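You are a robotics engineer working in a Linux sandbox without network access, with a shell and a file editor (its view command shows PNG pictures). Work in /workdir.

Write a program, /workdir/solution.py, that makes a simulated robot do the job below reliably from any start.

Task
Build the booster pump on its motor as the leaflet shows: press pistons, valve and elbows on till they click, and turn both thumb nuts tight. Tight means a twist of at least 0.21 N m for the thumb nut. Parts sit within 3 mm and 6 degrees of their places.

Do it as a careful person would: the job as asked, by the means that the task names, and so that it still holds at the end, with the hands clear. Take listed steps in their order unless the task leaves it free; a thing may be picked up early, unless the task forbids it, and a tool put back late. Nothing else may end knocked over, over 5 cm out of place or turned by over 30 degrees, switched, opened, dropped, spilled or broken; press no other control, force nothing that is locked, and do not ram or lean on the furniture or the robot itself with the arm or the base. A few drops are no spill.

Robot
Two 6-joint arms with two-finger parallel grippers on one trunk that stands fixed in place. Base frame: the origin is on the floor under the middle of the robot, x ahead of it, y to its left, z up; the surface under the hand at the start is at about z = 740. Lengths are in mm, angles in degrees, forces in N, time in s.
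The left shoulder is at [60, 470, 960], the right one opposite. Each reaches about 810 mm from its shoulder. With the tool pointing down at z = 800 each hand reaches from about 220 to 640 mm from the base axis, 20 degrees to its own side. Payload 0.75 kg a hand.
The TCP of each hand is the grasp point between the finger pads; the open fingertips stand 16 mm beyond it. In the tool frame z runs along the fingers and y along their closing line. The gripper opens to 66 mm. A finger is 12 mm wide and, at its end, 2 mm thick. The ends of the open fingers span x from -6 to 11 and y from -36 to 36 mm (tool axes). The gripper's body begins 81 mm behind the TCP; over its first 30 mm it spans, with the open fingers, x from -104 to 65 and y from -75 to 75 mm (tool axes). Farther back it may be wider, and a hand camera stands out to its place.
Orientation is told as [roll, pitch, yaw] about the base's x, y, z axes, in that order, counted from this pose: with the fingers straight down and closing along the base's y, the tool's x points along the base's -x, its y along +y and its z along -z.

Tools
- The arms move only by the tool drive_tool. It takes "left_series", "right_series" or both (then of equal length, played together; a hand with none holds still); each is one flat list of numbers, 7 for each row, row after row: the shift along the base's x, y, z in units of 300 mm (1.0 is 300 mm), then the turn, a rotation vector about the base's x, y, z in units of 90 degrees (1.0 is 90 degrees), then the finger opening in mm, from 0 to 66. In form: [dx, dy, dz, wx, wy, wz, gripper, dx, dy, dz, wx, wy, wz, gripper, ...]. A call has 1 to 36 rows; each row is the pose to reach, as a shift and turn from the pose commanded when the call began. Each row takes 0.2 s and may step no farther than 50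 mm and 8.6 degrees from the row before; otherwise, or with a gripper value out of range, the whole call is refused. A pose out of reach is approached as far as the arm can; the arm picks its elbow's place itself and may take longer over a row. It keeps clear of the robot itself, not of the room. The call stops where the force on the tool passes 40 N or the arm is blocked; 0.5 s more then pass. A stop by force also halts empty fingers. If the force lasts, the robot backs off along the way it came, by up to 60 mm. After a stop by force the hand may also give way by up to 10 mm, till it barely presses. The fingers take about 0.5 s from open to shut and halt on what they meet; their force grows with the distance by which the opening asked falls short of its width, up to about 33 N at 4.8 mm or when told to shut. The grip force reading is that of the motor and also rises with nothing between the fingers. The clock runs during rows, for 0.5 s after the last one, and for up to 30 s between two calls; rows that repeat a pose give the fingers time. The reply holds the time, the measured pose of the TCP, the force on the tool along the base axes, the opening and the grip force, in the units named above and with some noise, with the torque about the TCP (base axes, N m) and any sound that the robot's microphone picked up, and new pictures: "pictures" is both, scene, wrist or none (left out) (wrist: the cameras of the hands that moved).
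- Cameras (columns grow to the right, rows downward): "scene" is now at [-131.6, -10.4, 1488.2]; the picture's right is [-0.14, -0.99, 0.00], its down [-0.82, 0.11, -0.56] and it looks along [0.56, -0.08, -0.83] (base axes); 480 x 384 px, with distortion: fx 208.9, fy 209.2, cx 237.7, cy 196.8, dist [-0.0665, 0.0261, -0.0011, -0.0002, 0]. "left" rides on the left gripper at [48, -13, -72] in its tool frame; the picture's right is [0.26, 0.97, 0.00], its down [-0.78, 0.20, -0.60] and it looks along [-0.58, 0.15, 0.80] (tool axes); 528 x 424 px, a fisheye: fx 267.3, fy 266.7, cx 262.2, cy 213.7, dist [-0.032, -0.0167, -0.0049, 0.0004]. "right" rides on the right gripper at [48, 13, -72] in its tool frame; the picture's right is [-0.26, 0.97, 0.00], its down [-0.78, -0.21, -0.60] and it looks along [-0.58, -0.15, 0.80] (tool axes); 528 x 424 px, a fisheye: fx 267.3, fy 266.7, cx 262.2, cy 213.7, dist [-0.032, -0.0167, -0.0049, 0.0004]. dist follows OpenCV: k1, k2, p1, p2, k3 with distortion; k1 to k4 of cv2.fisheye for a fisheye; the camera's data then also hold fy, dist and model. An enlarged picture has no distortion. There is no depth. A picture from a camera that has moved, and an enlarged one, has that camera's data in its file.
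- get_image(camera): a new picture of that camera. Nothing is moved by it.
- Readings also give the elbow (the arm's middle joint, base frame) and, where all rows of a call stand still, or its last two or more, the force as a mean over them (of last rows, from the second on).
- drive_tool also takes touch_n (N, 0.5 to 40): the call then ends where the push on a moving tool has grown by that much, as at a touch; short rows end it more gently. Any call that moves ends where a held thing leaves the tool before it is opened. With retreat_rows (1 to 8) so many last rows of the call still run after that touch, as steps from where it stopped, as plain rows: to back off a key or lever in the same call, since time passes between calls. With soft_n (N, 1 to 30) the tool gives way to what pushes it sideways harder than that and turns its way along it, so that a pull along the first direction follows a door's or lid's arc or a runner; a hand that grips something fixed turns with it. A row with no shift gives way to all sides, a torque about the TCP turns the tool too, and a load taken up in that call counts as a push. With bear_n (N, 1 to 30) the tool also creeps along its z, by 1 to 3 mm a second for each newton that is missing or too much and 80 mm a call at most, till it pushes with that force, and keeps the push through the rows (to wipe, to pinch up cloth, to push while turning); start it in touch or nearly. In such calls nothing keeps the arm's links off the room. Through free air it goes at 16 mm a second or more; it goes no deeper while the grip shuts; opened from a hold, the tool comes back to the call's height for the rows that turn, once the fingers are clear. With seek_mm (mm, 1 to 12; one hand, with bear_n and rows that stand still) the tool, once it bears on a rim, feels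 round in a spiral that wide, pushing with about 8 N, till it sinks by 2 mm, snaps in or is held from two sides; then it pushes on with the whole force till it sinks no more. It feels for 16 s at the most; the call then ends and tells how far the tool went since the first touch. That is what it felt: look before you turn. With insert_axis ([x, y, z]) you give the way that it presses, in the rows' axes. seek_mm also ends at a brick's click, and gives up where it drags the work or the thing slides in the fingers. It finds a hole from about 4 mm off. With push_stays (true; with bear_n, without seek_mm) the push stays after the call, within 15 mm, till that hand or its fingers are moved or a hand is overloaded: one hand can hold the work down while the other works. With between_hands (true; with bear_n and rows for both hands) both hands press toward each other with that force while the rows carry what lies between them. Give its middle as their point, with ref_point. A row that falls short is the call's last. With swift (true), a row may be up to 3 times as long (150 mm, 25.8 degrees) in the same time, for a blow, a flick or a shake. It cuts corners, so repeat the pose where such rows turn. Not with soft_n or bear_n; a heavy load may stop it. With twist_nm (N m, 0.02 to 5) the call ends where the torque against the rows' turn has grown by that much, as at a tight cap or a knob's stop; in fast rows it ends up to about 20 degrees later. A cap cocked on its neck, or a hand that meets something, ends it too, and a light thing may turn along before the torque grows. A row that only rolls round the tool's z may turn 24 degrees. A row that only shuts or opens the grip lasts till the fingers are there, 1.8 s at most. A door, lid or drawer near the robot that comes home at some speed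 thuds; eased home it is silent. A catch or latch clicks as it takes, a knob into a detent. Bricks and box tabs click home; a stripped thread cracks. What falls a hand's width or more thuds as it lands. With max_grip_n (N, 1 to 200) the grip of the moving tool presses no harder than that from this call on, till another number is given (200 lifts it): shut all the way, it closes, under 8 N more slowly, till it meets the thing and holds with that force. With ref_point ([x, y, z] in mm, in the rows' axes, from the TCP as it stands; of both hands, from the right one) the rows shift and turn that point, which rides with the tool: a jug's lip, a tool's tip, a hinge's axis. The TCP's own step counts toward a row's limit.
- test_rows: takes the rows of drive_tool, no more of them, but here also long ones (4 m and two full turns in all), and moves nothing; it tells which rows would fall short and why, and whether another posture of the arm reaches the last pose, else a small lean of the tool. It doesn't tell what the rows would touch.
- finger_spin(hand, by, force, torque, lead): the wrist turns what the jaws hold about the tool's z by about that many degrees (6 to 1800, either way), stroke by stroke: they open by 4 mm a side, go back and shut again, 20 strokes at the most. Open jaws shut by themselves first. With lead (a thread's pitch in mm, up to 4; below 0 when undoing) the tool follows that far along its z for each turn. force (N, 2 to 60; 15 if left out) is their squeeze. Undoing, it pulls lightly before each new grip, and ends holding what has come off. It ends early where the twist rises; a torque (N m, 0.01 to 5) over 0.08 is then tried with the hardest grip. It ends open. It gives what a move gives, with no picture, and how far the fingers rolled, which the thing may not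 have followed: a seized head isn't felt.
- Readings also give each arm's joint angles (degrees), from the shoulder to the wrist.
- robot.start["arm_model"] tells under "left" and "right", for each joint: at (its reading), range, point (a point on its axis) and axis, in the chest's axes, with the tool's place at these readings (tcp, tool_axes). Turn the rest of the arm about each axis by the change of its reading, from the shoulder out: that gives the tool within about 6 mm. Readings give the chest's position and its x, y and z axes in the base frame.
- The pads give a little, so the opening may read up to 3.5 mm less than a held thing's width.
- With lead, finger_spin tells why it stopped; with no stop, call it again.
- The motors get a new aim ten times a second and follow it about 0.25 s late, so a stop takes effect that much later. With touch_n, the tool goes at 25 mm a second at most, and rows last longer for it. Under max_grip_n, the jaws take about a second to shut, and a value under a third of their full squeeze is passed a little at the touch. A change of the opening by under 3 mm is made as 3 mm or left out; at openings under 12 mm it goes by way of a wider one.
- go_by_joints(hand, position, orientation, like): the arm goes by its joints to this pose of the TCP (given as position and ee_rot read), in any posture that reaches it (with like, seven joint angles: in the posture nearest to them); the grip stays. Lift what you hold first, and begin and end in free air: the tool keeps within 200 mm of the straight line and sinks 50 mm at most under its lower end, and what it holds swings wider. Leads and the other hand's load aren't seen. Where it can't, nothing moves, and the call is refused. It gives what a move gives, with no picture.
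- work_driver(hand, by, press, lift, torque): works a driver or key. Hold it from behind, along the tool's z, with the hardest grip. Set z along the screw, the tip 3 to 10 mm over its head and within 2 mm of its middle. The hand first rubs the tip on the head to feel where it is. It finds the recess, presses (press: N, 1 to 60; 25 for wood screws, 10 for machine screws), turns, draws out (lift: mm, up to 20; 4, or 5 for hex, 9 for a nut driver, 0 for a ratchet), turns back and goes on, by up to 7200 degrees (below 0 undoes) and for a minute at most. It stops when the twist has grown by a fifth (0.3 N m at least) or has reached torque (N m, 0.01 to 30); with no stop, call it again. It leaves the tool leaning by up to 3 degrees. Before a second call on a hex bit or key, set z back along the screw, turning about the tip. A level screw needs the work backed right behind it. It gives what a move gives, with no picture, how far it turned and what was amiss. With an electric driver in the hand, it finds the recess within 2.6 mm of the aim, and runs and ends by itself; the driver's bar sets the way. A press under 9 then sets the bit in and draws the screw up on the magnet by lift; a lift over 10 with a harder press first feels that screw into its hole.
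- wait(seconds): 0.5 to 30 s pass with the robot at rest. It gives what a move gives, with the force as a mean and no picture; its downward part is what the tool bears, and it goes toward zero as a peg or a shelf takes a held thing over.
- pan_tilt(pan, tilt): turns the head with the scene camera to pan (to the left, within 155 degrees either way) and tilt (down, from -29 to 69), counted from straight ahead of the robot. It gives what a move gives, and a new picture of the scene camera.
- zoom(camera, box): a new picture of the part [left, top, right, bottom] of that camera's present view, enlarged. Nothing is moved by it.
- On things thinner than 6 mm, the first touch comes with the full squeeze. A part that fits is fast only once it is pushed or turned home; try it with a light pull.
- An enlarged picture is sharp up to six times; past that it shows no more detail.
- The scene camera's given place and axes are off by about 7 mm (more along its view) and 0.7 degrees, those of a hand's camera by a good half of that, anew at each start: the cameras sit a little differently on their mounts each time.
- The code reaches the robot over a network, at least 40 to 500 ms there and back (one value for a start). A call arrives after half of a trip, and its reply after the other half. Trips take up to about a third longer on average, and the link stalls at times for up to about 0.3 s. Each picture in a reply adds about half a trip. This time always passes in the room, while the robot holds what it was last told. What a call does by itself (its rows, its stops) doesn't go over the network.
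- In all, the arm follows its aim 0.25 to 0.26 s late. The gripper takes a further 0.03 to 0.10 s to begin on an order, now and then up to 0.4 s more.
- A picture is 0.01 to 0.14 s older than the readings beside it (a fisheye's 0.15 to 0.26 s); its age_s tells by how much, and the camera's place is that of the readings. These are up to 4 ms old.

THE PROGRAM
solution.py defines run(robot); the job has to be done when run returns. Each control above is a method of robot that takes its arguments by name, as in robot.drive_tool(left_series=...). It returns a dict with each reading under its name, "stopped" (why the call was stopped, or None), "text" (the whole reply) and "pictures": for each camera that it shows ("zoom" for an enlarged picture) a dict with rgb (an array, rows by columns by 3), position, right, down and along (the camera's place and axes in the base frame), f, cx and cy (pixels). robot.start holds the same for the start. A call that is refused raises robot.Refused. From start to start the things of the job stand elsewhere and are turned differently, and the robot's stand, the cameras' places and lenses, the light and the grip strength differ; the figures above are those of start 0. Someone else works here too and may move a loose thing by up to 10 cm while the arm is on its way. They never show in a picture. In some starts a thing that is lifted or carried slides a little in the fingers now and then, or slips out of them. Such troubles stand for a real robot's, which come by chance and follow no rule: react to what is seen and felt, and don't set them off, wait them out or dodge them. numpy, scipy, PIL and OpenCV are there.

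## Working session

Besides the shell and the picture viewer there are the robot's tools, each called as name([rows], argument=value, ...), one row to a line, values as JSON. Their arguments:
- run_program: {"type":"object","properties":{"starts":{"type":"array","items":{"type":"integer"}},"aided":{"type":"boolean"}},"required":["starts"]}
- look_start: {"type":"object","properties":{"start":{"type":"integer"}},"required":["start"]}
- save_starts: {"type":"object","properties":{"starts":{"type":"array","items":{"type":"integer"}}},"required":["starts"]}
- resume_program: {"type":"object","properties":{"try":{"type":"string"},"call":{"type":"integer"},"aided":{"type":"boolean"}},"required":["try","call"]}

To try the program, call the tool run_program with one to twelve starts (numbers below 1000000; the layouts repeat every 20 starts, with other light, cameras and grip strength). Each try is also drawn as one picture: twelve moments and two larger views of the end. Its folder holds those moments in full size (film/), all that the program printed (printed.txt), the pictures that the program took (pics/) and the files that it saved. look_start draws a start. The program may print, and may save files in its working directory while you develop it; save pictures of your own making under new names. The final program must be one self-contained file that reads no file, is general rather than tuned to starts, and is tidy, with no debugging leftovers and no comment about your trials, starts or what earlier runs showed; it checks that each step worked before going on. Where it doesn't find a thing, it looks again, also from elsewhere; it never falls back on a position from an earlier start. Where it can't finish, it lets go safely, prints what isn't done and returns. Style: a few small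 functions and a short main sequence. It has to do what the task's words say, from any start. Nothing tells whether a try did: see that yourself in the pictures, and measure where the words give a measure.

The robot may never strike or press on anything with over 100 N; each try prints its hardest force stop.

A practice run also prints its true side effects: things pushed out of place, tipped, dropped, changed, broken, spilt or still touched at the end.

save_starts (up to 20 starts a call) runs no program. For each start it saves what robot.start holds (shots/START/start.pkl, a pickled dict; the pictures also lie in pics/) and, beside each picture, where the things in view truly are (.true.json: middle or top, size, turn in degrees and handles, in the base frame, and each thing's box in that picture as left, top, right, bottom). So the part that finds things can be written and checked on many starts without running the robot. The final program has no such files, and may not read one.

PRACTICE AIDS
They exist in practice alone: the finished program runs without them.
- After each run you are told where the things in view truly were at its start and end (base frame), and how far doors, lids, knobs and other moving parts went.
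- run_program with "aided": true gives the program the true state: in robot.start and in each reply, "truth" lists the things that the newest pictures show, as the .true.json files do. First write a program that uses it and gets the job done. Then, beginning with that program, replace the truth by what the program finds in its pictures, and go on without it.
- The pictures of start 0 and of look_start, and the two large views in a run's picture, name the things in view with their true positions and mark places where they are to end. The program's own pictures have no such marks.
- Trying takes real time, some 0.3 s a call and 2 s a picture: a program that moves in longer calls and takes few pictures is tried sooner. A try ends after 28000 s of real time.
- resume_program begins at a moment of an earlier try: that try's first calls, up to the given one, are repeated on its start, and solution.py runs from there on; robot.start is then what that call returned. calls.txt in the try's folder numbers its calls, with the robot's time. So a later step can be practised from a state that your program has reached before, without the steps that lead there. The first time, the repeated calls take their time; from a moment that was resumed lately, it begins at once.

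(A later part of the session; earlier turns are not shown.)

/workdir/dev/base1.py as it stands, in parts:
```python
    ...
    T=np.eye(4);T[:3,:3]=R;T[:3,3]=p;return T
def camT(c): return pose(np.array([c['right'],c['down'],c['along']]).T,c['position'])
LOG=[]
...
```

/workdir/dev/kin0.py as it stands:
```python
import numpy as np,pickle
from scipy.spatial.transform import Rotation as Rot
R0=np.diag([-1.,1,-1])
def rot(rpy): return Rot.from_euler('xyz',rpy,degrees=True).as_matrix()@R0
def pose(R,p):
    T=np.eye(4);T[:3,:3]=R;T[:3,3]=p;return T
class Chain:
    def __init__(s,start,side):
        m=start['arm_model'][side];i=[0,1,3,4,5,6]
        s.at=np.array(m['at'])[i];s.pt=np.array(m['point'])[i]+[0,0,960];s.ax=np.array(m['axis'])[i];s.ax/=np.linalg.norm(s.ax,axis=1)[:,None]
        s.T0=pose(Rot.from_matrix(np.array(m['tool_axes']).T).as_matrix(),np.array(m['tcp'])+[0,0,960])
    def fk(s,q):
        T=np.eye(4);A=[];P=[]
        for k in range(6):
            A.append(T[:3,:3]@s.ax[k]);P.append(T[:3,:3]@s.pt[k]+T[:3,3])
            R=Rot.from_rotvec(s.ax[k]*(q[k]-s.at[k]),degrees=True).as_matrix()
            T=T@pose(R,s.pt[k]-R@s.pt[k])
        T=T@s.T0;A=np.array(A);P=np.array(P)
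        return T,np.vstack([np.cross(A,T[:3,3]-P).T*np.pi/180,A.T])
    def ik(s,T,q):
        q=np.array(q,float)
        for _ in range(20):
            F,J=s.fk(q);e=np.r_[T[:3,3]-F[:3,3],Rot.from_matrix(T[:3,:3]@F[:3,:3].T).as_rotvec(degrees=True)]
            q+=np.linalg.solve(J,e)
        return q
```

```bash
cd /workdir
cat > dev/vis0.py <<'EOF'
import numpy as np,cv2,pickle
from scipy.spatial.transform import Rotation as Rot
from scipy.linalg import inv
np.set_printoptions(precision=2,suppress=True,linewidth=200)
R0=np.diag([-1.,1,-1])
def rot(rpy): return Rot.from_euler('xyz',rpy,degrees=True).as_matrix()@R0
def pose(R,p):
    T=np.eye(4);T[:3,:3]=R;T[:3,3]=p;return T
def twist(v): return pose(Rot.from_rotvec(v[3:],degrees=True).as_matrix(),v[:3])
def untwist(T): return np.r_[T[:3,3],Rot.from_matrix(T[:3,:3]).as_rotvec(degrees=True)]
def flat(x,y,z,yaw=0): return twist(np.array([x,y,z,0,0,yaw],float))
def app(T,P): return P@T[:3,:3].T+T[:3,3]
def camT(c): return pose(Rot.from_matrix(np.array([c['right'],c['down'],c['along']]).T).as_matrix(),c['position'])
A=np.radians(np.arange(0,360,1.0));U=np.c_[np.cos(A),np.sin(A)]
def outline(discs,n):
    d=np.array(discs,float);k=np.argmax(U@d[:,:2].T+d[:,2],1)
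    P=d[k,:2]+d[k,2:]*U;P=np.vstack([P,P[:1]])
    s=np.r_[0,np.cumsum(np.linalg.norm(np.diff(P,axis=0),axis=1))]
    at=lambda t:np.c_[np.interp(t%s[-1],s,P[:,0]),np.interp(t%s[-1],s,P[:,1])]
    t=(np.arange(n)+.5)*s[-1]/n;d=at(t+.2)-at(t-.2)
    return P[:-1],at(t),d/np.linalg.norm(d,axis=1)[:,None]
class Solid:
    def __init__(s,discs,z0,z1,n=40,edges='tbs',T=np.eye(4),solid=True,ns=None):
        s.hull,s.P,s.t=outline(discs,n);s.z0,s.z1,s.edges,s.T,s.solid=z0,z1,edges,T,solid
        s.N=np.vstack([np.c_[U[::8],np.zeros(45)],[[0,0,1],[0,0,-1]]]);s.d=np.r_[(s.hull@U[::8].T).max(0),z1,-z0]
        s.ns=ns or 8
    def points(s,eye):
        e=app(inv(s.T),eye);P=[];t=[]
        for k,z in (('t',s.z1),('b',s.z0)):
            if k in s.edges: P.append(np.c_[s.P,np.full(len(s.P),z)]);t.append(np.c_[s.t,np.zeros(len(s.P))])
        if 's' in s.edges:
            c=s.hull.mean(0)-e[:2];v=s.hull-e[:2];a=np.arctan2(c[0]*v[:,1]-c[1]*v[:,0],v@c)
            z=s.z0+(s.z1-s.z0)*(np.arange(s.ns)+.5)/s.ns
            for i,sg in ((a.argmin(),1),(a.argmax(),-1)):
                P.append(np.c_[np.tile(s.hull[i],(s.ns,1)),z]);t.append(np.tile([0,0,sg],(s.ns,1)))
        if not P: return np.zeros((0,3)),np.zeros((0,3))
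        return app(s.T,np.vstack(P)),np.vstack(t)@s.T[:3,:3].T
    def hides(s,P,eye,eps=.25):
        if not s.solid: return np.zeros(len(P),bool)
        Ti=inv(s.T);a=app(Ti,P)@s.N.T-s.d+eps;b=app(Ti,eye)@s.N.T-s.d+eps
        t=a/(a-b+1e-12)
        return ~((a>0)&(b>0)).any(1)&(np.where(a>0,t,0).max(1)<np.where(b>0,t,1).min(1))
def ring(x,y,r,z,n=24): return Solid([(x,y,r)],z,z,n,'t',solid=False)
def points(model,eye):
    L=[s.points(eye) for s in model]
    return np.vstack([l[0] for l in L]),np.vstack([l[1] for l in L]),np.concatenate([np.full(len(l[0]),i) for i,l in enumerate(L)])
def visible(model,P,eye):
    v=np.ones(len(P),bool)
    for s in model: v&=~s.hides(P,eye)
    return v
class Pic:
    def __init__(s,p):
        s.rgb=p['rgb'];s.f=p['f'];s.c=np.array([p['cx'],p['cy']]);s.T=camT(p)
        s.img=cv2.GaussianBlur(s.rgb.astype(np.float32),(0,0),.7)
    def px(s,Pc): return Pc[:,:2]/Pc[:,2:]*s.f+s.c
    def inside(s,uv): return (uv>3).all(1)&(uv<np.array(s.rgb.shape[1::-1])-4).all(1)
    def edge(s,uv,n,R):
        k=np.arange(-R-1.5,R+1.6,.5);t=n[:,::-1]*[1,-1];pr=0
        for o in (-1,0,1):
            g=(uv[:,None]+k[None,:,None]*n[:,None]+o*t[:,None]).astype(np.float32)
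            pr=pr+cv2.remap(s.img,g[...,0],g[...,1],cv2.INTER_CUBIC,borderMode=cv2.BORDER_REPLICATE)/3
        g=np.linalg.norm(pr[:,2:]-pr[:,:-2],axis=2);k=k[2:-2]
        a,b,c=g[:,:-2],g[:,1:-1],g[:,2:]
        sc=np.where((b>=a)&(b>c)&(b>3),np.sqrt(b),0)*np.exp(-(k/R)**2*1.5)
        i=sc.argmax(1);r=np.arange(len(i));a,b,c=a[r,i],b[r,i],c[r,i]
        return k[i]+.25*(a-c)/np.minimum(a-2*b+c,-1e-6),np.where(sc[r,i]>0,b,0)
def normals(pic,Pc,tc):
    uv=pic.px(Pc);d=pic.px(Pc+.05*tc)-uv;d/=np.linalg.norm(d,axis=1)[:,None]+1e-12
    return uv,d[:,::-1]*[1,-1]
def match(pic,model,T,R):
    eye=inv(T)[:3,3];P,t,k=points(model,eye);Pc=app(T,P);uv,n=normals(pic,Pc,t@T[:3,:3].T)
    v=np.flatnonzero(visible(model,P,eye)&pic.inside(uv)&(Pc[:,2]>10))
    d,g=pic.edge(uv[v],n[v],R)
    return v,P[v],uv[v]+d[:,None]*n[v],n[v],d,g,k[v]
def fit(pic,model,T,Rs=(14,14,10,8,6,4,3,3,2,2),prior=np.array([20,20,20,3,3,3.])):
    T0=T
    for R in Rs:
        v,P,q,n,d,g,k=match(pic,model,T,R)
        for it in range(4):
            r=lambda T:((pic.px(app(T,P))-q)*n).sum(1)
            r0=r(T);J=np.array([(r(T@twist(e*1e-3))-r0)*1e3 for e in np.eye(6)]).T
            w=(g>0)*np.minimum(g/15,1)/(1+(r0/(R*.25))**2)**2
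            x=-np.linalg.solve(J.T*w@J+np.diag(prior**-2.),J.T@(w*r0)+untwist(inv(T0)@T)/prior**2);T=T@twist(x)
    return T,np.mean((g>0)&(abs(r0)<1))
def shift(pic,model,T,R=60):
    eye=inv(T)[:3,3];P,t,k=points(model,eye);Pc=app(T,P);uv,n=normals(pic,Pc,t@T[:3,:3].T)
    v=visible(model,P,eye)&pic.inside(uv);uv=uv[v];n=n[v]
    im=cv2.GaussianBlur(pic.img,(0,0),1.5);gx,gy=cv2.Sobel(im,-1,1,0)/8,cv2.Sobel(im,-1,0,1)/8
    b=(np.round(np.arctan2(n[:,1],n[:,0])/np.pi*8)%8).astype(int);S=0
    for i in range(8):
        a=i*np.pi/8;g=np.linalg.norm(gx*np.cos(a)+gy*np.sin(a),axis=2);h=np.linalg.norm(-gx*np.sin(a)+gy*np.cos(a),axis=2)
        g=cv2.GaussianBlur(np.clip((g-h)/8,0,1).astype(np.float32),(0,0),2);g=np.pad(g,R)
        for x,y in uv[b==i].round().astype(int): S=S+g[y:y+2*R+1,x:x+2*R+1]
    y,x=np.unravel_index(S.argmax(),S.shape);z=Pc[:,2].mean()
    return flat((x-R)*z/pic.f,(y-R)*z/pic.f,0)@T
def draw(pic,model,T,sc=2,R=3):
    im=cv2.resize(pic.rgb,None,fx=sc,fy=sc,interpolation=cv2.INTER_CUBIC)
    v,P,q,n,d,g,k=match(pic,model,T,R);uv=pic.px(app(T,P))
    for u,ok in zip(uv,(g>0)&(abs(d)<1)): cv2.circle(im,tuple((((u+.5)*sc-.5)*16).astype(int).tolist()),int(16*1.2),(0,255,0) if ok else (255,0,0),-1,cv2.LINE_AA,4)
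    return im
def save(name,ims,cols):
    h=max(i.shape[0] for i in ims);w=max(i.shape[1] for i in ims);M=np.zeros((h*((len(ims)+cols-1)//cols),w*cols,3),np.uint8)
    for k,i in enumerate(ims): M[k//cols*h:k//cols*h+i.shape[0],k%cols*w:k%cols*w+i.shape[1]]=i
    cv2.imwrite(name,M[...,::-1])
def bundle(pics,Ts,make,D,free,R=3,iters=4):
    D=dict(D);Ts=list(Ts)
    for it in range(iters):
        m=make(D);ms=[make({**D,k:D[k]+1e-2}) for k in free];H=np.eye(len(free))*.05;b=np.zeros(len(free))
        for i,pic in enumerate(pics):
            T,_=fit(pic,m,Ts[i],Rs=(R,R));Ts[i]=T
            v,P,q,n,d,g,k=match(pic,m,T,R);eye=inv(T)[:3,3]
            r=lambda T,P:((pic.px(app(T,P))-q)*n).sum(1)
            r0=r(T,P);w=(g>0)*np.minimum(g/15,1)/(1+(r0/(R*.3))**2)**2
            J=np.array([(r(T@twist(e*1e-3),P)-r0)*1e3 for e in np.eye(6)]).T
            K=np.array([(r(T,points(mm,eye)[0][v])-r0)*1e2 for mm in ms]).T
            S=np.linalg.solve(J.T*w@J+np.eye(6)*1e-3,J.T*w);K=K-J@(S@K);r0=r0-J@(S@r0)
            H+=K.T*w@K;b+=K.T@(w*r0)
        for k,x in zip(free,-np.linalg.solve(H,b)): D[k]+=float(np.clip(x,-2,2))
    return D,Ts
EOF
cat > dev/m1.py <<'EOF'
from vis0 import *
import json
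from PIL import Image
def load(f):
    p=json.load(open(f+'.json'));p['rgb']=np.array(Image.open(f+'.png').convert('RGB'));return Pic(p)
def motor(D):
    g=type('g',(),D)
    plate=[(0,0,g.R),(g.s,0,g.r),(-g.s,0,g.r)]
    return [Solid([(x*(g.bx-1),y*(g.by-1),1) for x in(-1,1) for y in(-1,1)],0,g.bz,120,'t'),
     Solid([(0,0,g.r1)],g.bz,g.z1,50,'t'),Solid([(0,0,g.r2)],g.z1,g.z2,50,'s',ns=20),Solid([(0,0,g.r3)],g.z2,g.z3,60,'tb'),
     Solid(plate,g.z3,g.z4,120,'tb'),Solid([(0,0,g.r5)],g.z4,g.z5,16,'tbs',ns=4)]+[Solid([(x*g.s,0,g.r6)],g.z4,g.z6,12,'s',ns=25) for x in(-1,1)]+[ring(x*g.s,0,g.r7,g.z7,10) for x in(-1,1)]+[Solid([(x*g.b,0,g.br)],g.bz,g.bh,10,'t') for x in(-1,1)]
D=dict(R=28,r=10,s=42,bx=80,by=60,bz=8,r1=36,z1=14,r2=34,z2=96,r3=36,z3=104,z4=110,r5=4,z5=120,r6=3,z6=183,r7=2,z7=185,b=62,br=4.5,bh=12)
if __name__=='__main__':
    p=load('../runs/002_start0/pics/009_zoom');m=motor(D)
    T=shift(p,m,inv(p.T)@flat(400,9,740,-31));T,q=fit(p,m,T,Rs=(6,4,3,3),prior=np.array([5,5,5,.5,.5,.5]));print(q,untwist(p.T@T))
    ims=[draw(p,m,T)]
    L=[e for e in pickle.load(open('../runs/004_start0/log.pkl','rb')) if e['kind']=='pic']
    for i in (3,23,24):
        p=Pic(L[i]['pic']);T=shift(p,m,inv(p.T)@flat(400,9,740,-31));T,q=fit(p,m,T);print(q,untwist(p.T@T));ims.append(draw(p,m,T,2))
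    save('/tmp/a.png',ims,2)
EOF
cd dev; python3 m1.py
```

```text
0.6259398496240601 [402.18   5.61 741.36  -0.32   0.16 -30.9 ]
0.23837209302325582 [405.93   3.92 727.06  -0.74  -1.45 -32.32]
0.6382536382536382 [407.31   1.71 742.15  -2.24  -0.18 -29.4 ]
0.648068669527897 [410.71   8.51 745.43  -1.16   0.4  -29.18]
```

View /tmp/a.png

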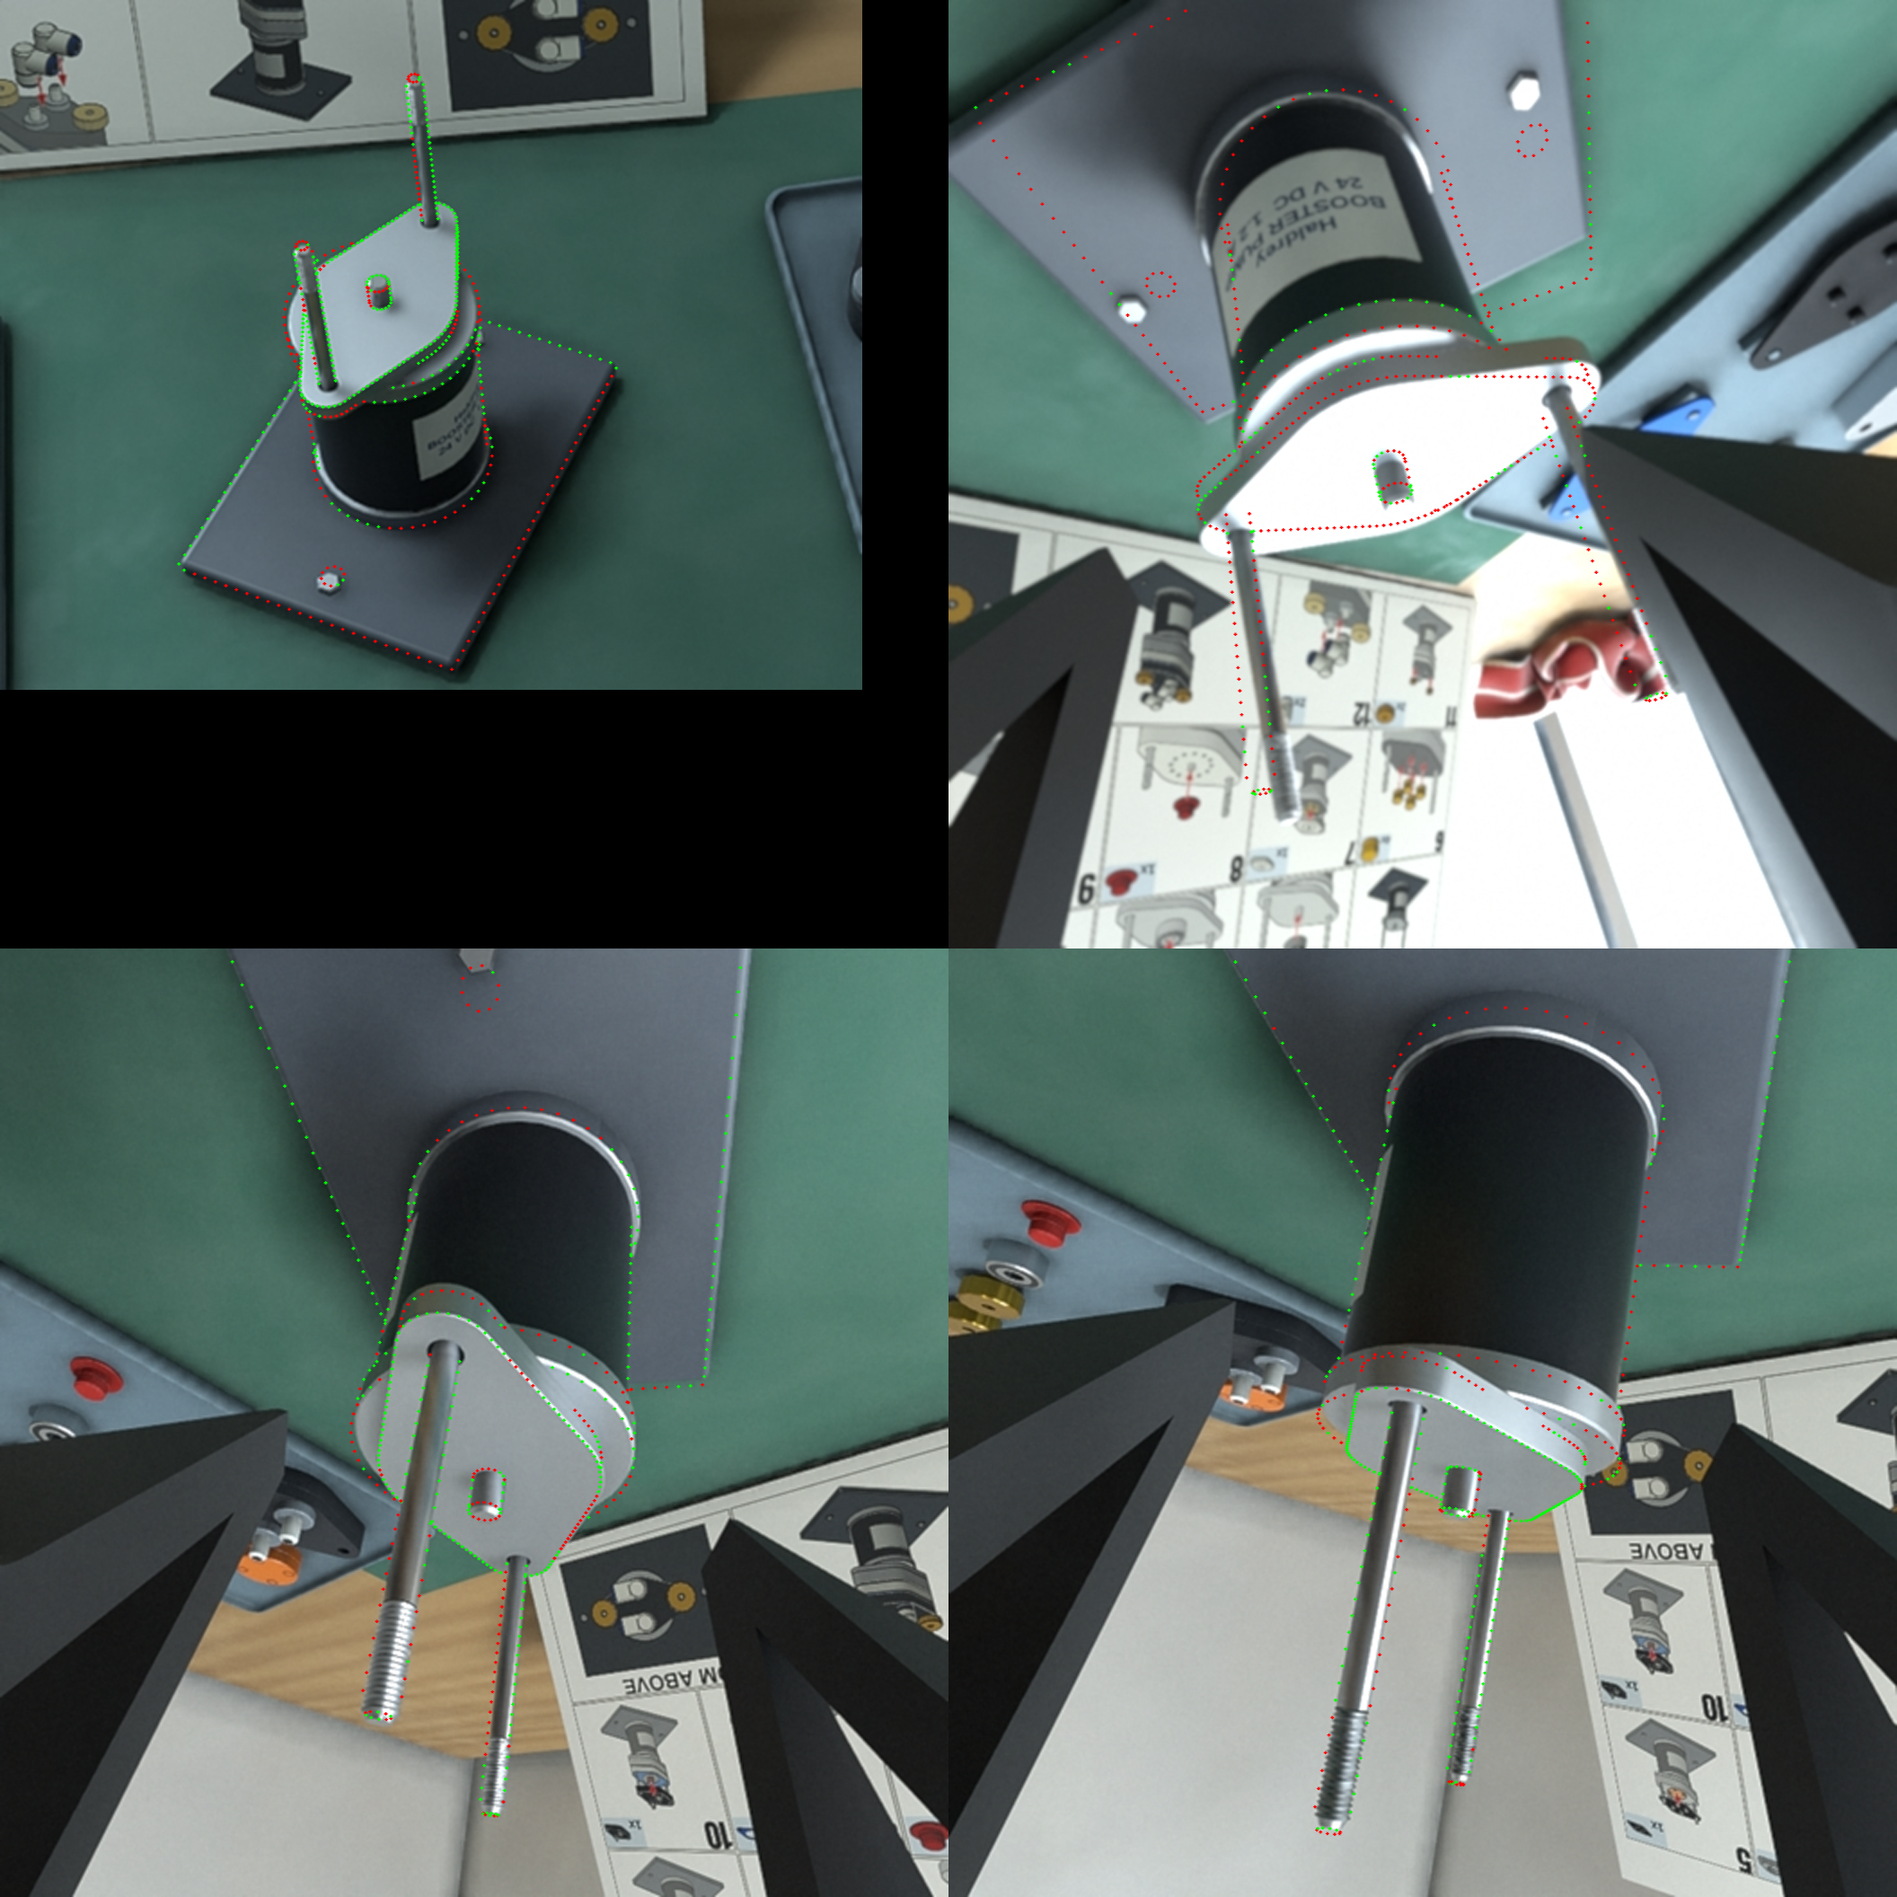

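```bash
cd /workdir/dev; cat >> vis0.py <<'EOF'
def multi(pic,m,T,n=12,sd=np.array([3,3,3,1.5,1.5,1.5]),pivot=(0,0,0),seed=0,**kw):
    rng=np.random.default_rng(seed);best=(T,-1);Pv=flat(*pivot)
    for i in range(n):
        T1=(T if best[1]<.5 else best[0])@Pv@twist(rng.normal(size=6)*sd*(i>0))@inv(Pv)
        r=fit(pic,m,shift(pic,m,T1),**kw)
        if r[1]>best[1]: best=r
    return best
import json
from PIL import Image
def load(f):
    p=json.load(open(f+'.json'));p['rgb']=np.array(Image.open(f+'.png').convert('RGB'));return Pic(p)
EOF
cat > m1.py <<'EOF'
from vis0 import *
def motor(D):
    g=type('g',(),D)
    plate=[(0,0,g.R),(g.s,0,g.r),(-g.s,0,g.r)]
    return [Solid([(x*(g.bx-1),y*(g.by-1),1) for x in(-1,1) for y in(-1,1)],0,g.bz,120,'t'),
     Solid([(0,0,g.r2)],g.z1,g.z2,50,'sb',ns=20),Solid([(0,0,g.r3)],g.z2,g.z3,60,'tb'),
     Solid(plate,g.z8,g.z4,120,'tb'),Solid([(0,0,g.r5)],g.z4,g.z5,16,'bs',ns=4)]+[Solid([(x*g.s,0,g.r6)],g.z4,g.z6,12,'s',ns=20) for x in(-1,1)]+[Solid([(x*g.s,0,g.r8)],g.z6,g.z7-1,12,'s',ns=6) for x in(-1,1)]+[ring(x*g.s,0,g.r7,g.z7,10) for x in(-1,1)]+[Solid([(x*g.b,0,g.br)],g.bz,g.bh,10,'t') for x in(-1,1)]+[ring(x*g.s,0,g.rh,g.z4,14) for x in(-1,1)]+[ring(0,0,g.r9,g.z5,12)]
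D=dict(R=28,r=10,s=42,bx=80,by=60,bz=8,z1=16,r2=34,z2=96,r3=35,z3=102,z8=104,z4=110,r5=3.7,z5=120,r6=2.6,r8=3,z6=167,r7=2,z7=185,b=65,br=4.5,bh=12,rh=3.6,r9=3)
if __name__=='__main__':
    m=motor(D)
    L=[e for e in pickle.load(open('../runs/004_start0/log.pkl','rb')) if e['kind']=='pic']
    pics=[Pic(L[i]['pic']) for i in list(range(20,31))+[0,1,2,3,5,6,7,9]];Ts=[]
    for p in pics:
        T,q=multi(p,m,inv(p.T)@flat(400,9,740,-31),n=6,pivot=(0,0,110));Ts.append(T);print(round(q,2),end=' ')
    for R in (5,3,2):
        D,Ts=bundle(pics,Ts,motor,D,[k for k in D if k not in('R','z4')],R=R,iters=3);print({k:round(v,2) for k,v in D.items()})
    m=motor(D)
    for p,T in zip(pics,Ts): print(round(fit(p,m,T,Rs=(2,))[1],2),untwist(p.T@T@flat(0,0,110)))
    pickle.dump(D,open('motorD.pkl','wb'))
    save('/tmp/a.png',[draw(pics[i],m,Ts[i],2) for i in (3,8,13,17)],2)
EOF
time python3 m1.py
```

```text
0.8 0.82 0.82 0.74 0.69 0.81 0.73 0.72 0.78 0.8 0.84 0.46 0.39 0.41 0.27 0.4 0.72 0.63 0.62 {'R': 28, 'r': 9.95, 's': 42.0, 'bx': 78.98, 'by': 59.65, 'bz': 9.18, 'z1': 16.47, 'r2': 33.48, 'z2': 94.27, 'r3': 34.87, 'z3': 101.61, 'z8': 102.95, 'z4': 110, 'r5': 3.79, 'z5': 120.06, 'r6': 2.69, 'r8': 2.94, 'z6': 167.0, 'r7': 2.05, 'z7': 183.6, 'b': 65.33, 'br': 3.96, 'bh': 12.59, 'rh': 3.64, 'r9': 2.98}
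{'R': 28, 'r': 9.95, 's': 41.98, 'bx': 78.81, 'by': 59.69, 'bz': 8.94, 'z1': 15.95, 'r2': 33.39, 'z2': 93.85, 'r3': 34.89, 'z3': 101.5, 'z8': 102.33, 'z4': 110, 'r5': 3.84, 'z5': 120.45, 'r6': 2.74, 'r8': 2.97, 'z6': 167.0, 'r7': 2.02, 'z7': 183.43, 'b': 65.56, 'br': 3.93, 'bh': 12.44, 'rh': 3.65, 'r9': 2.94}
{'R': 28, 'r': 9.96, 's': 41.99, 'bx': 78.76, 'by': 59.76, 'bz': 8.61, 'z1': 15.68, 'r2': 33.36, 'z2': 93.83, 'r3': 34.92, 'z3': 101.46, 'z8': 102.28, 'z4': 110, 'r5': 3.87, 'z5': 120.67, 'r6': 2.76, 'r8': 2.98, 'z6': 167.0, 'r7': 2.0, 'z7': 183.43, 'b': 65.85, 'br': 3.8, 'bh': 11.92, 'rh': 3.65, 'r9': 2.91}
0.88 [401.26   5.27 852.45  -1.9    0.91 -30.35]
0.89 [402.24   5.69 853.12  -1.86   0.94 -30.19]
0.93 [403.18   6.08 854.01  -1.88   0.88 -29.92]
0.84 [406.18   8.48 854.51  -1.79   0.67 -29.49]
0.78 [410.95  11.61 855.76  -1.29   0.5  -29.02]
0.89 [401.25   8.98 851.53  -1.79   1.31 -30.26]
0.84 [400.48   2.22 854.85  -2.29   0.82 -30.14]
0.81 [398.57  10.01 851.66  -1.95   1.18 -30.65]
0.86 [395.84   2.18 851.92  -1.98   0.89 -30.71]
0.88 [400.09   4.39 852.08  -1.89   0.83 -30.48]
0.91 [400.39   5.01 851.52  -1.84   0.98 -30.79]
0.75 [410.09  -6.8  848.65  -3.85  -3.94 -27.93]
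0.38 [412.78  -5.36 844.64  -2.11  -3.04 -28.12]
0.41 [408.35  -4.49 846.    -0.95  -0.35 -24.51]
0.31 [402.78   0.32 843.97  -2.28  -2.26 -29.28]
0.48 [411.65  -1.77 842.62  -2.45  -3.76 -27.27]
0.73 [406.2   -5.98 852.06  -4.5   -3.41 -28.05]
0.66 [413.28   1.59 850.14  -2.81  -3.4  -27.92]
0.81 [409.16  -7.2  847.78  -3.7   -3.77 -27.89]
real	0m37.117s
user	0m34.804s
sys	0m2.424s
```

View /tmp/a.png

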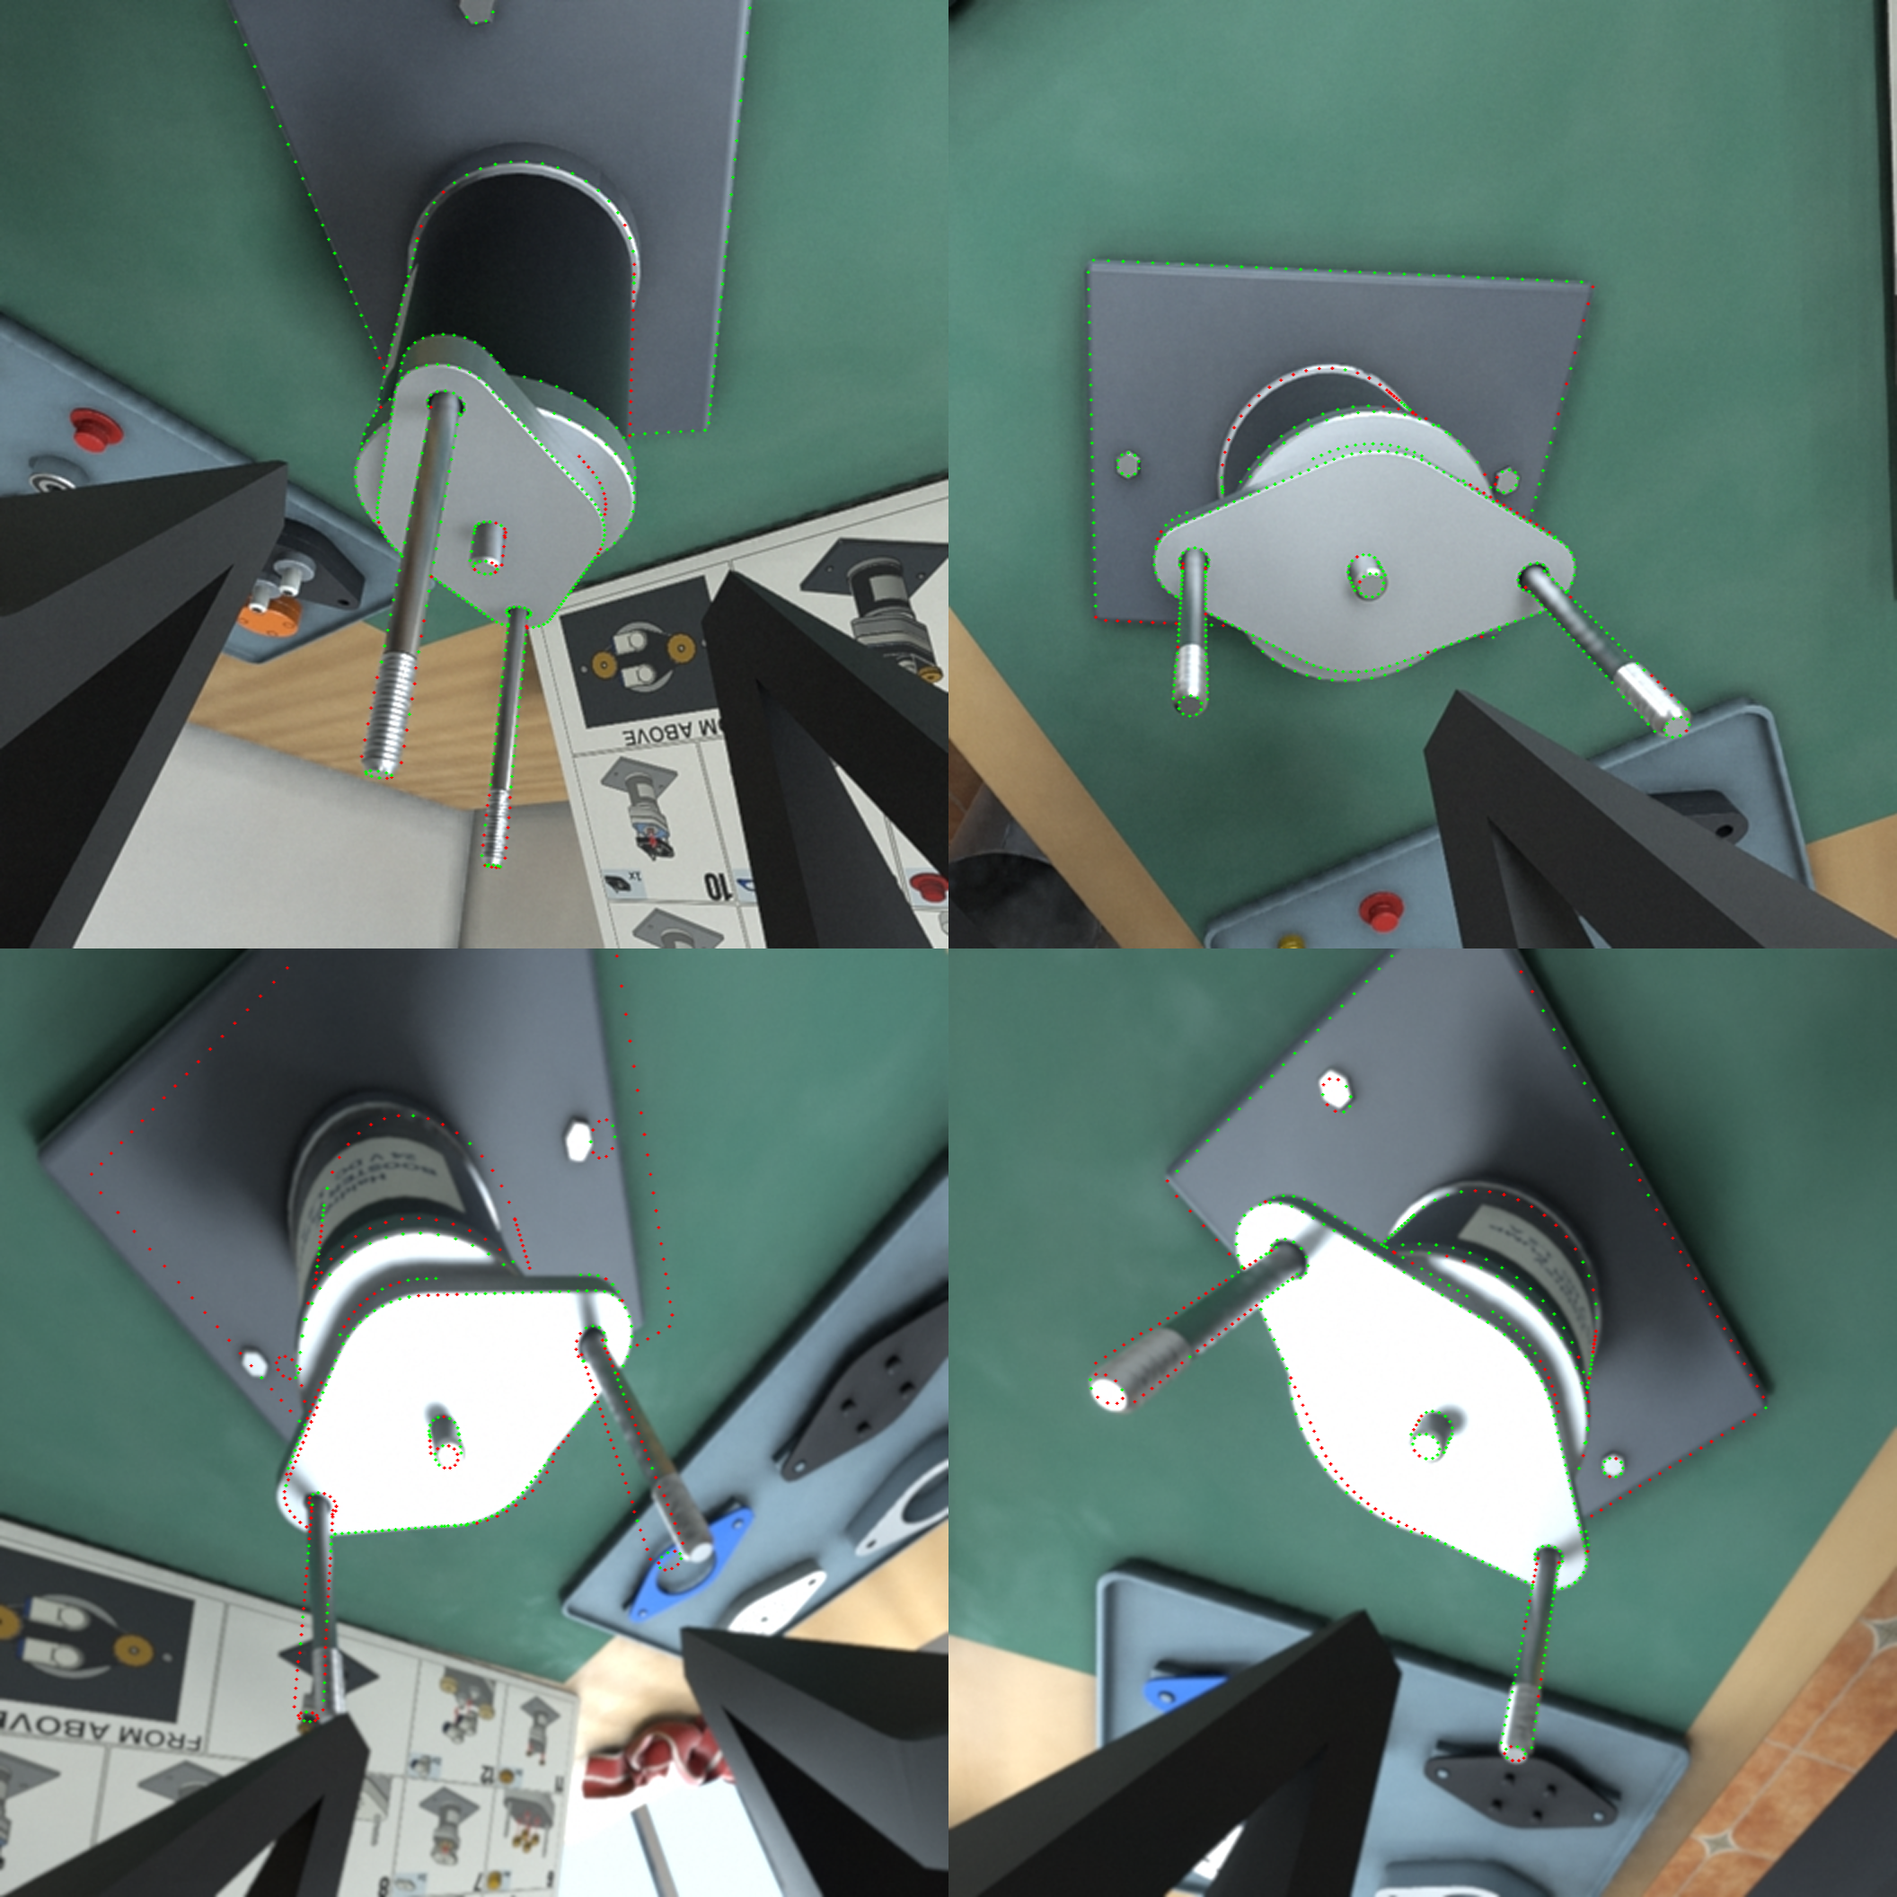

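```bash
cd /workdir/dev
cat > m2.py <<'EOF'
from vis0 import *
from m1 import motor
D=pickle.load(open('motorD.pkl','rb'));m=motor(D)
L=[e for e in pickle.load(open('../runs/004_start0/log.pkl','rb')) if e['kind']=='pic']
G={'right':twist(np.array([409,-6,848,-3.7,-3.7,-27.9])),'left':twist(np.array([401,5,852,-1.9,.9,-30.3]))}
for e in L:
    p=Pic(e['pic']);T,q=multi(p,m,inv(p.T)@G[e['side']]@flat(0,0,-110),n=5,pivot=(0,0,110),sd=np.array([2,2,2,1,1,1]))
    e['M']=T@flat(0,0,110);e['qual']=q;e['C']=p.T;del e['pic']
    print(e['side'][0],round(q,2),untwist(p.T@e['M']),e['q'])
pickle.dump(L,open('fits4.pkl','wb'))
EOF
python3 m2.py
```

```text
r 0.73 [409.9   -6.91 849.01  -4.05  -3.96 -27.93] [54.1, 37.8, 0.0, 53.3, 0.8, 79.9, -0.7]
r 0.74 [409.44  -5.87 848.13  -3.88  -4.21 -27.65] [54.2, 36.1, 0.0, 60.2, 1.1, 65.9, -0.7]
r 0.75 [407.59  -4.8  846.84  -4.33  -4.28 -27.4 ] [54.2, 29.5, 0.0, 74.1, 1.5, 48.4, -1.4]
r 0.73 [400.24   1.71 844.18  -3.96  -4.1  -26.58] [54.1, 20.6, 0.0, 96.1, 2.2, 35.0, -2.3]
r 0.6 [386.82  13.76 840.72  -3.21  -2.76 -25.02] [54.1, 16.9, 0.0, 118.0, 27.4, 1.8, -27.9]
r 0.8 [410.23  -2.65 844.55  -3.39  -3.77 -27.1 ] [49.5, 32.2, 0.0, 64.8, 15.8, 70.7, -48.6]
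r 0.75 [406.59  -5.92 851.3   -4.26  -3.87 -28.14] [59.5, 31.1, 0.0, 66.8, -14.6, 68.4, 48.1]
r 0.71 [413.09   1.76 849.79  -3.2   -3.5  -28.12] [54.3, 40.8, 0.0, 45.5, 0.7, 95.4, -80.2]
r 0.74 [401.32  -4.09 849.55  -3.86  -2.91 -28.02] [54.6, 40.5, 0.0, 48.3, -0.2, 92.5, 79.7]
r 0.82 [409.17  -7.18 847.75  -3.69  -3.76 -27.87] [54.4, 27.7, 0.0, 63.9, 0.8, 89.8, 0.2]
r 0.76 [411.05  -7.58 850.01  -3.83  -3.74 -28.44] [54.4, 43.3, 0.0, 39.0, 0.7, 98.2, 0.1]
r 0.77 [407.49  -4.63 846.69  -4.03  -4.24 -27.35] [54.3, 27.9, 0.0, 75.6, 0.9, 52.7, -0.8]
r 0.78 [407.82  -4.95 847.09  -3.93  -4.35 -27.39] [54.4, 27.8, 0.0, 74.7, 0.9, 54.6, -0.8]
r 0.8 [408.03  -4.98 846.95  -4.03  -4.27 -27.42] [54.4, 27.6, 0.0, 74.6, 0.9, 54.2, -0.8]
r 0.78 [408.86  -5.79 846.95  -4.05  -4.31 -27.53] [54.4, 28.5, 0.0, 72.3, 0.9, 54.9, -0.8]
r 0.77 [407.5   -4.4  846.65  -4.04  -4.25 -27.32] [54.4, 27.0, 0.0, 76.6, 0.9, 53.3, -0.8]
r 0.8 [408.15  -5.21 846.78  -4.03  -4.29 -27.38] [54.4, 27.0, 0.0, 75.6, 0.9, 53.6, -0.8]
r 0.77 [408.99  -4.85 847.68  -4.08  -4.37 -27.5 ] [55.3, 27.0, 0.0, 75.1, 0.4, 53.8, 0.3]
r 0.79 [407.73  -5.8  846.23  -4.06  -4.24 -27.43] [53.7, 27.0, 0.0, 75.1, 1.5, 53.7, -1.8]
r 0.79 [408.29  -5.38 846.32  -4.05  -4.29 -27.45] [54.1, 27.1, 0.0, 75.1, 1.3, 53.7, -1.2]
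l 0.88 [401.26   5.26 852.44  -1.9    0.91 -30.35] [53.2, 33.9, 0.0, 59.8, 0.9, 77.2, -0.6]
l 0.89 [402.24   5.68 853.11  -1.86   0.95 -30.19] [53.2, 32.7, 0.0, 65.8, 0.9, 63.4, -0.6]
l 0.93 [403.17   6.08 854.01  -1.87   0.91 -29.92] [53.2, 26.6, 0.0, 78.7, 1.4, 46.4, -1.1]
l 0.84 [406.2    8.46 854.49  -1.8    0.67 -29.48] [53.2, 18.2, 0.0, 99.8, 2.0, 33.4, -2.0]
l 0.79 [411.02  11.54 855.74  -1.28   0.48 -29.03] [53.3, 14.8, 0.0, 119.4, 17.3, 3.6, -17.7]
l 0.89 [401.28   8.97 851.48  -1.8    1.26 -30.26] [58.1, 29.1, 0.0, 69.0, -13.9, 69.0, 47.6]
l 0.87 [400.51   2.28 855.02  -1.88   0.75 -30.24] [48.7, 30.3, 0.0, 67.1, 14.6, 71.1, -48.2]
l 0.81 [398.57  10.02 851.63  -1.95   1.2  -30.65] [53.3, 36.2, 0.0, 52.6, 0.8, 91.8, 79.6]
l 0.87 [395.83   2.17 851.9   -1.99   0.9  -30.71] [53.7, 38.4, 0.0, 49.0, -0.4, 94.5, -79.8]
l 0.88 [400.1    4.38 852.07  -1.9    0.84 -30.49] [53.4, 27.0, 0.0, 64.1, 0.7, 91.8, -0.5]
l 0.91 [400.4    5.   851.48  -1.84   0.98 -30.8 ] [53.4, 41.5, 0.0, 41.3, 0.7, 99.2, -0.4]
l 0.85 [402.64   5.88 853.46  -1.86   0.88 -29.97] [53.3, 26.8, 0.0, 77.1, 1.3, 54.0, -1.0]
l 0.86 [402.78   5.75 853.7   -1.89   0.87 -30.03] [53.3, 26.5, 0.0, 76.0, 1.3, 56.2, -1.1]
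l 0.87 [402.37   5.61 853.66  -1.86   0.89 -30.04] [53.3, 26.4, 0.0, 75.9, 1.3, 55.6, -1.1]
l 0.89 [402.     5.3  853.41  -1.87   0.95 -30.12] [53.2, 27.1, 0.0, 73.4, 1.3, 56.6, -1.1]
l 0.86 [402.46   5.83 853.64  -1.88   0.86 -30.01] [53.2, 25.7, 0.0, 77.4, 1.3, 54.9, -1.1]
l 0.85 [402.37   5.62 853.49  -1.9    0.87 -30.02] [53.2, 25.6, 0.0, 76.8, 1.3, 55.2, -1.1]
l 0.89 [402.98   5.38 853.91  -1.9    0.82 -30.03] [52.3, 25.6, 0.0, 76.5, 1.7, 55.3, -2.3]
l 0.9 [402.27   5.91 853.43  -1.86   0.93 -30.08] [53.8, 25.6, 0.0, 76.2, 1.0, 55.4, -0.5]
l 0.9 [402.34   5.74 853.49  -1.88   0.91 -30.04] [53.4, 25.6, 0.0, 76.3, 1.1, 55.4, -0.9]
```

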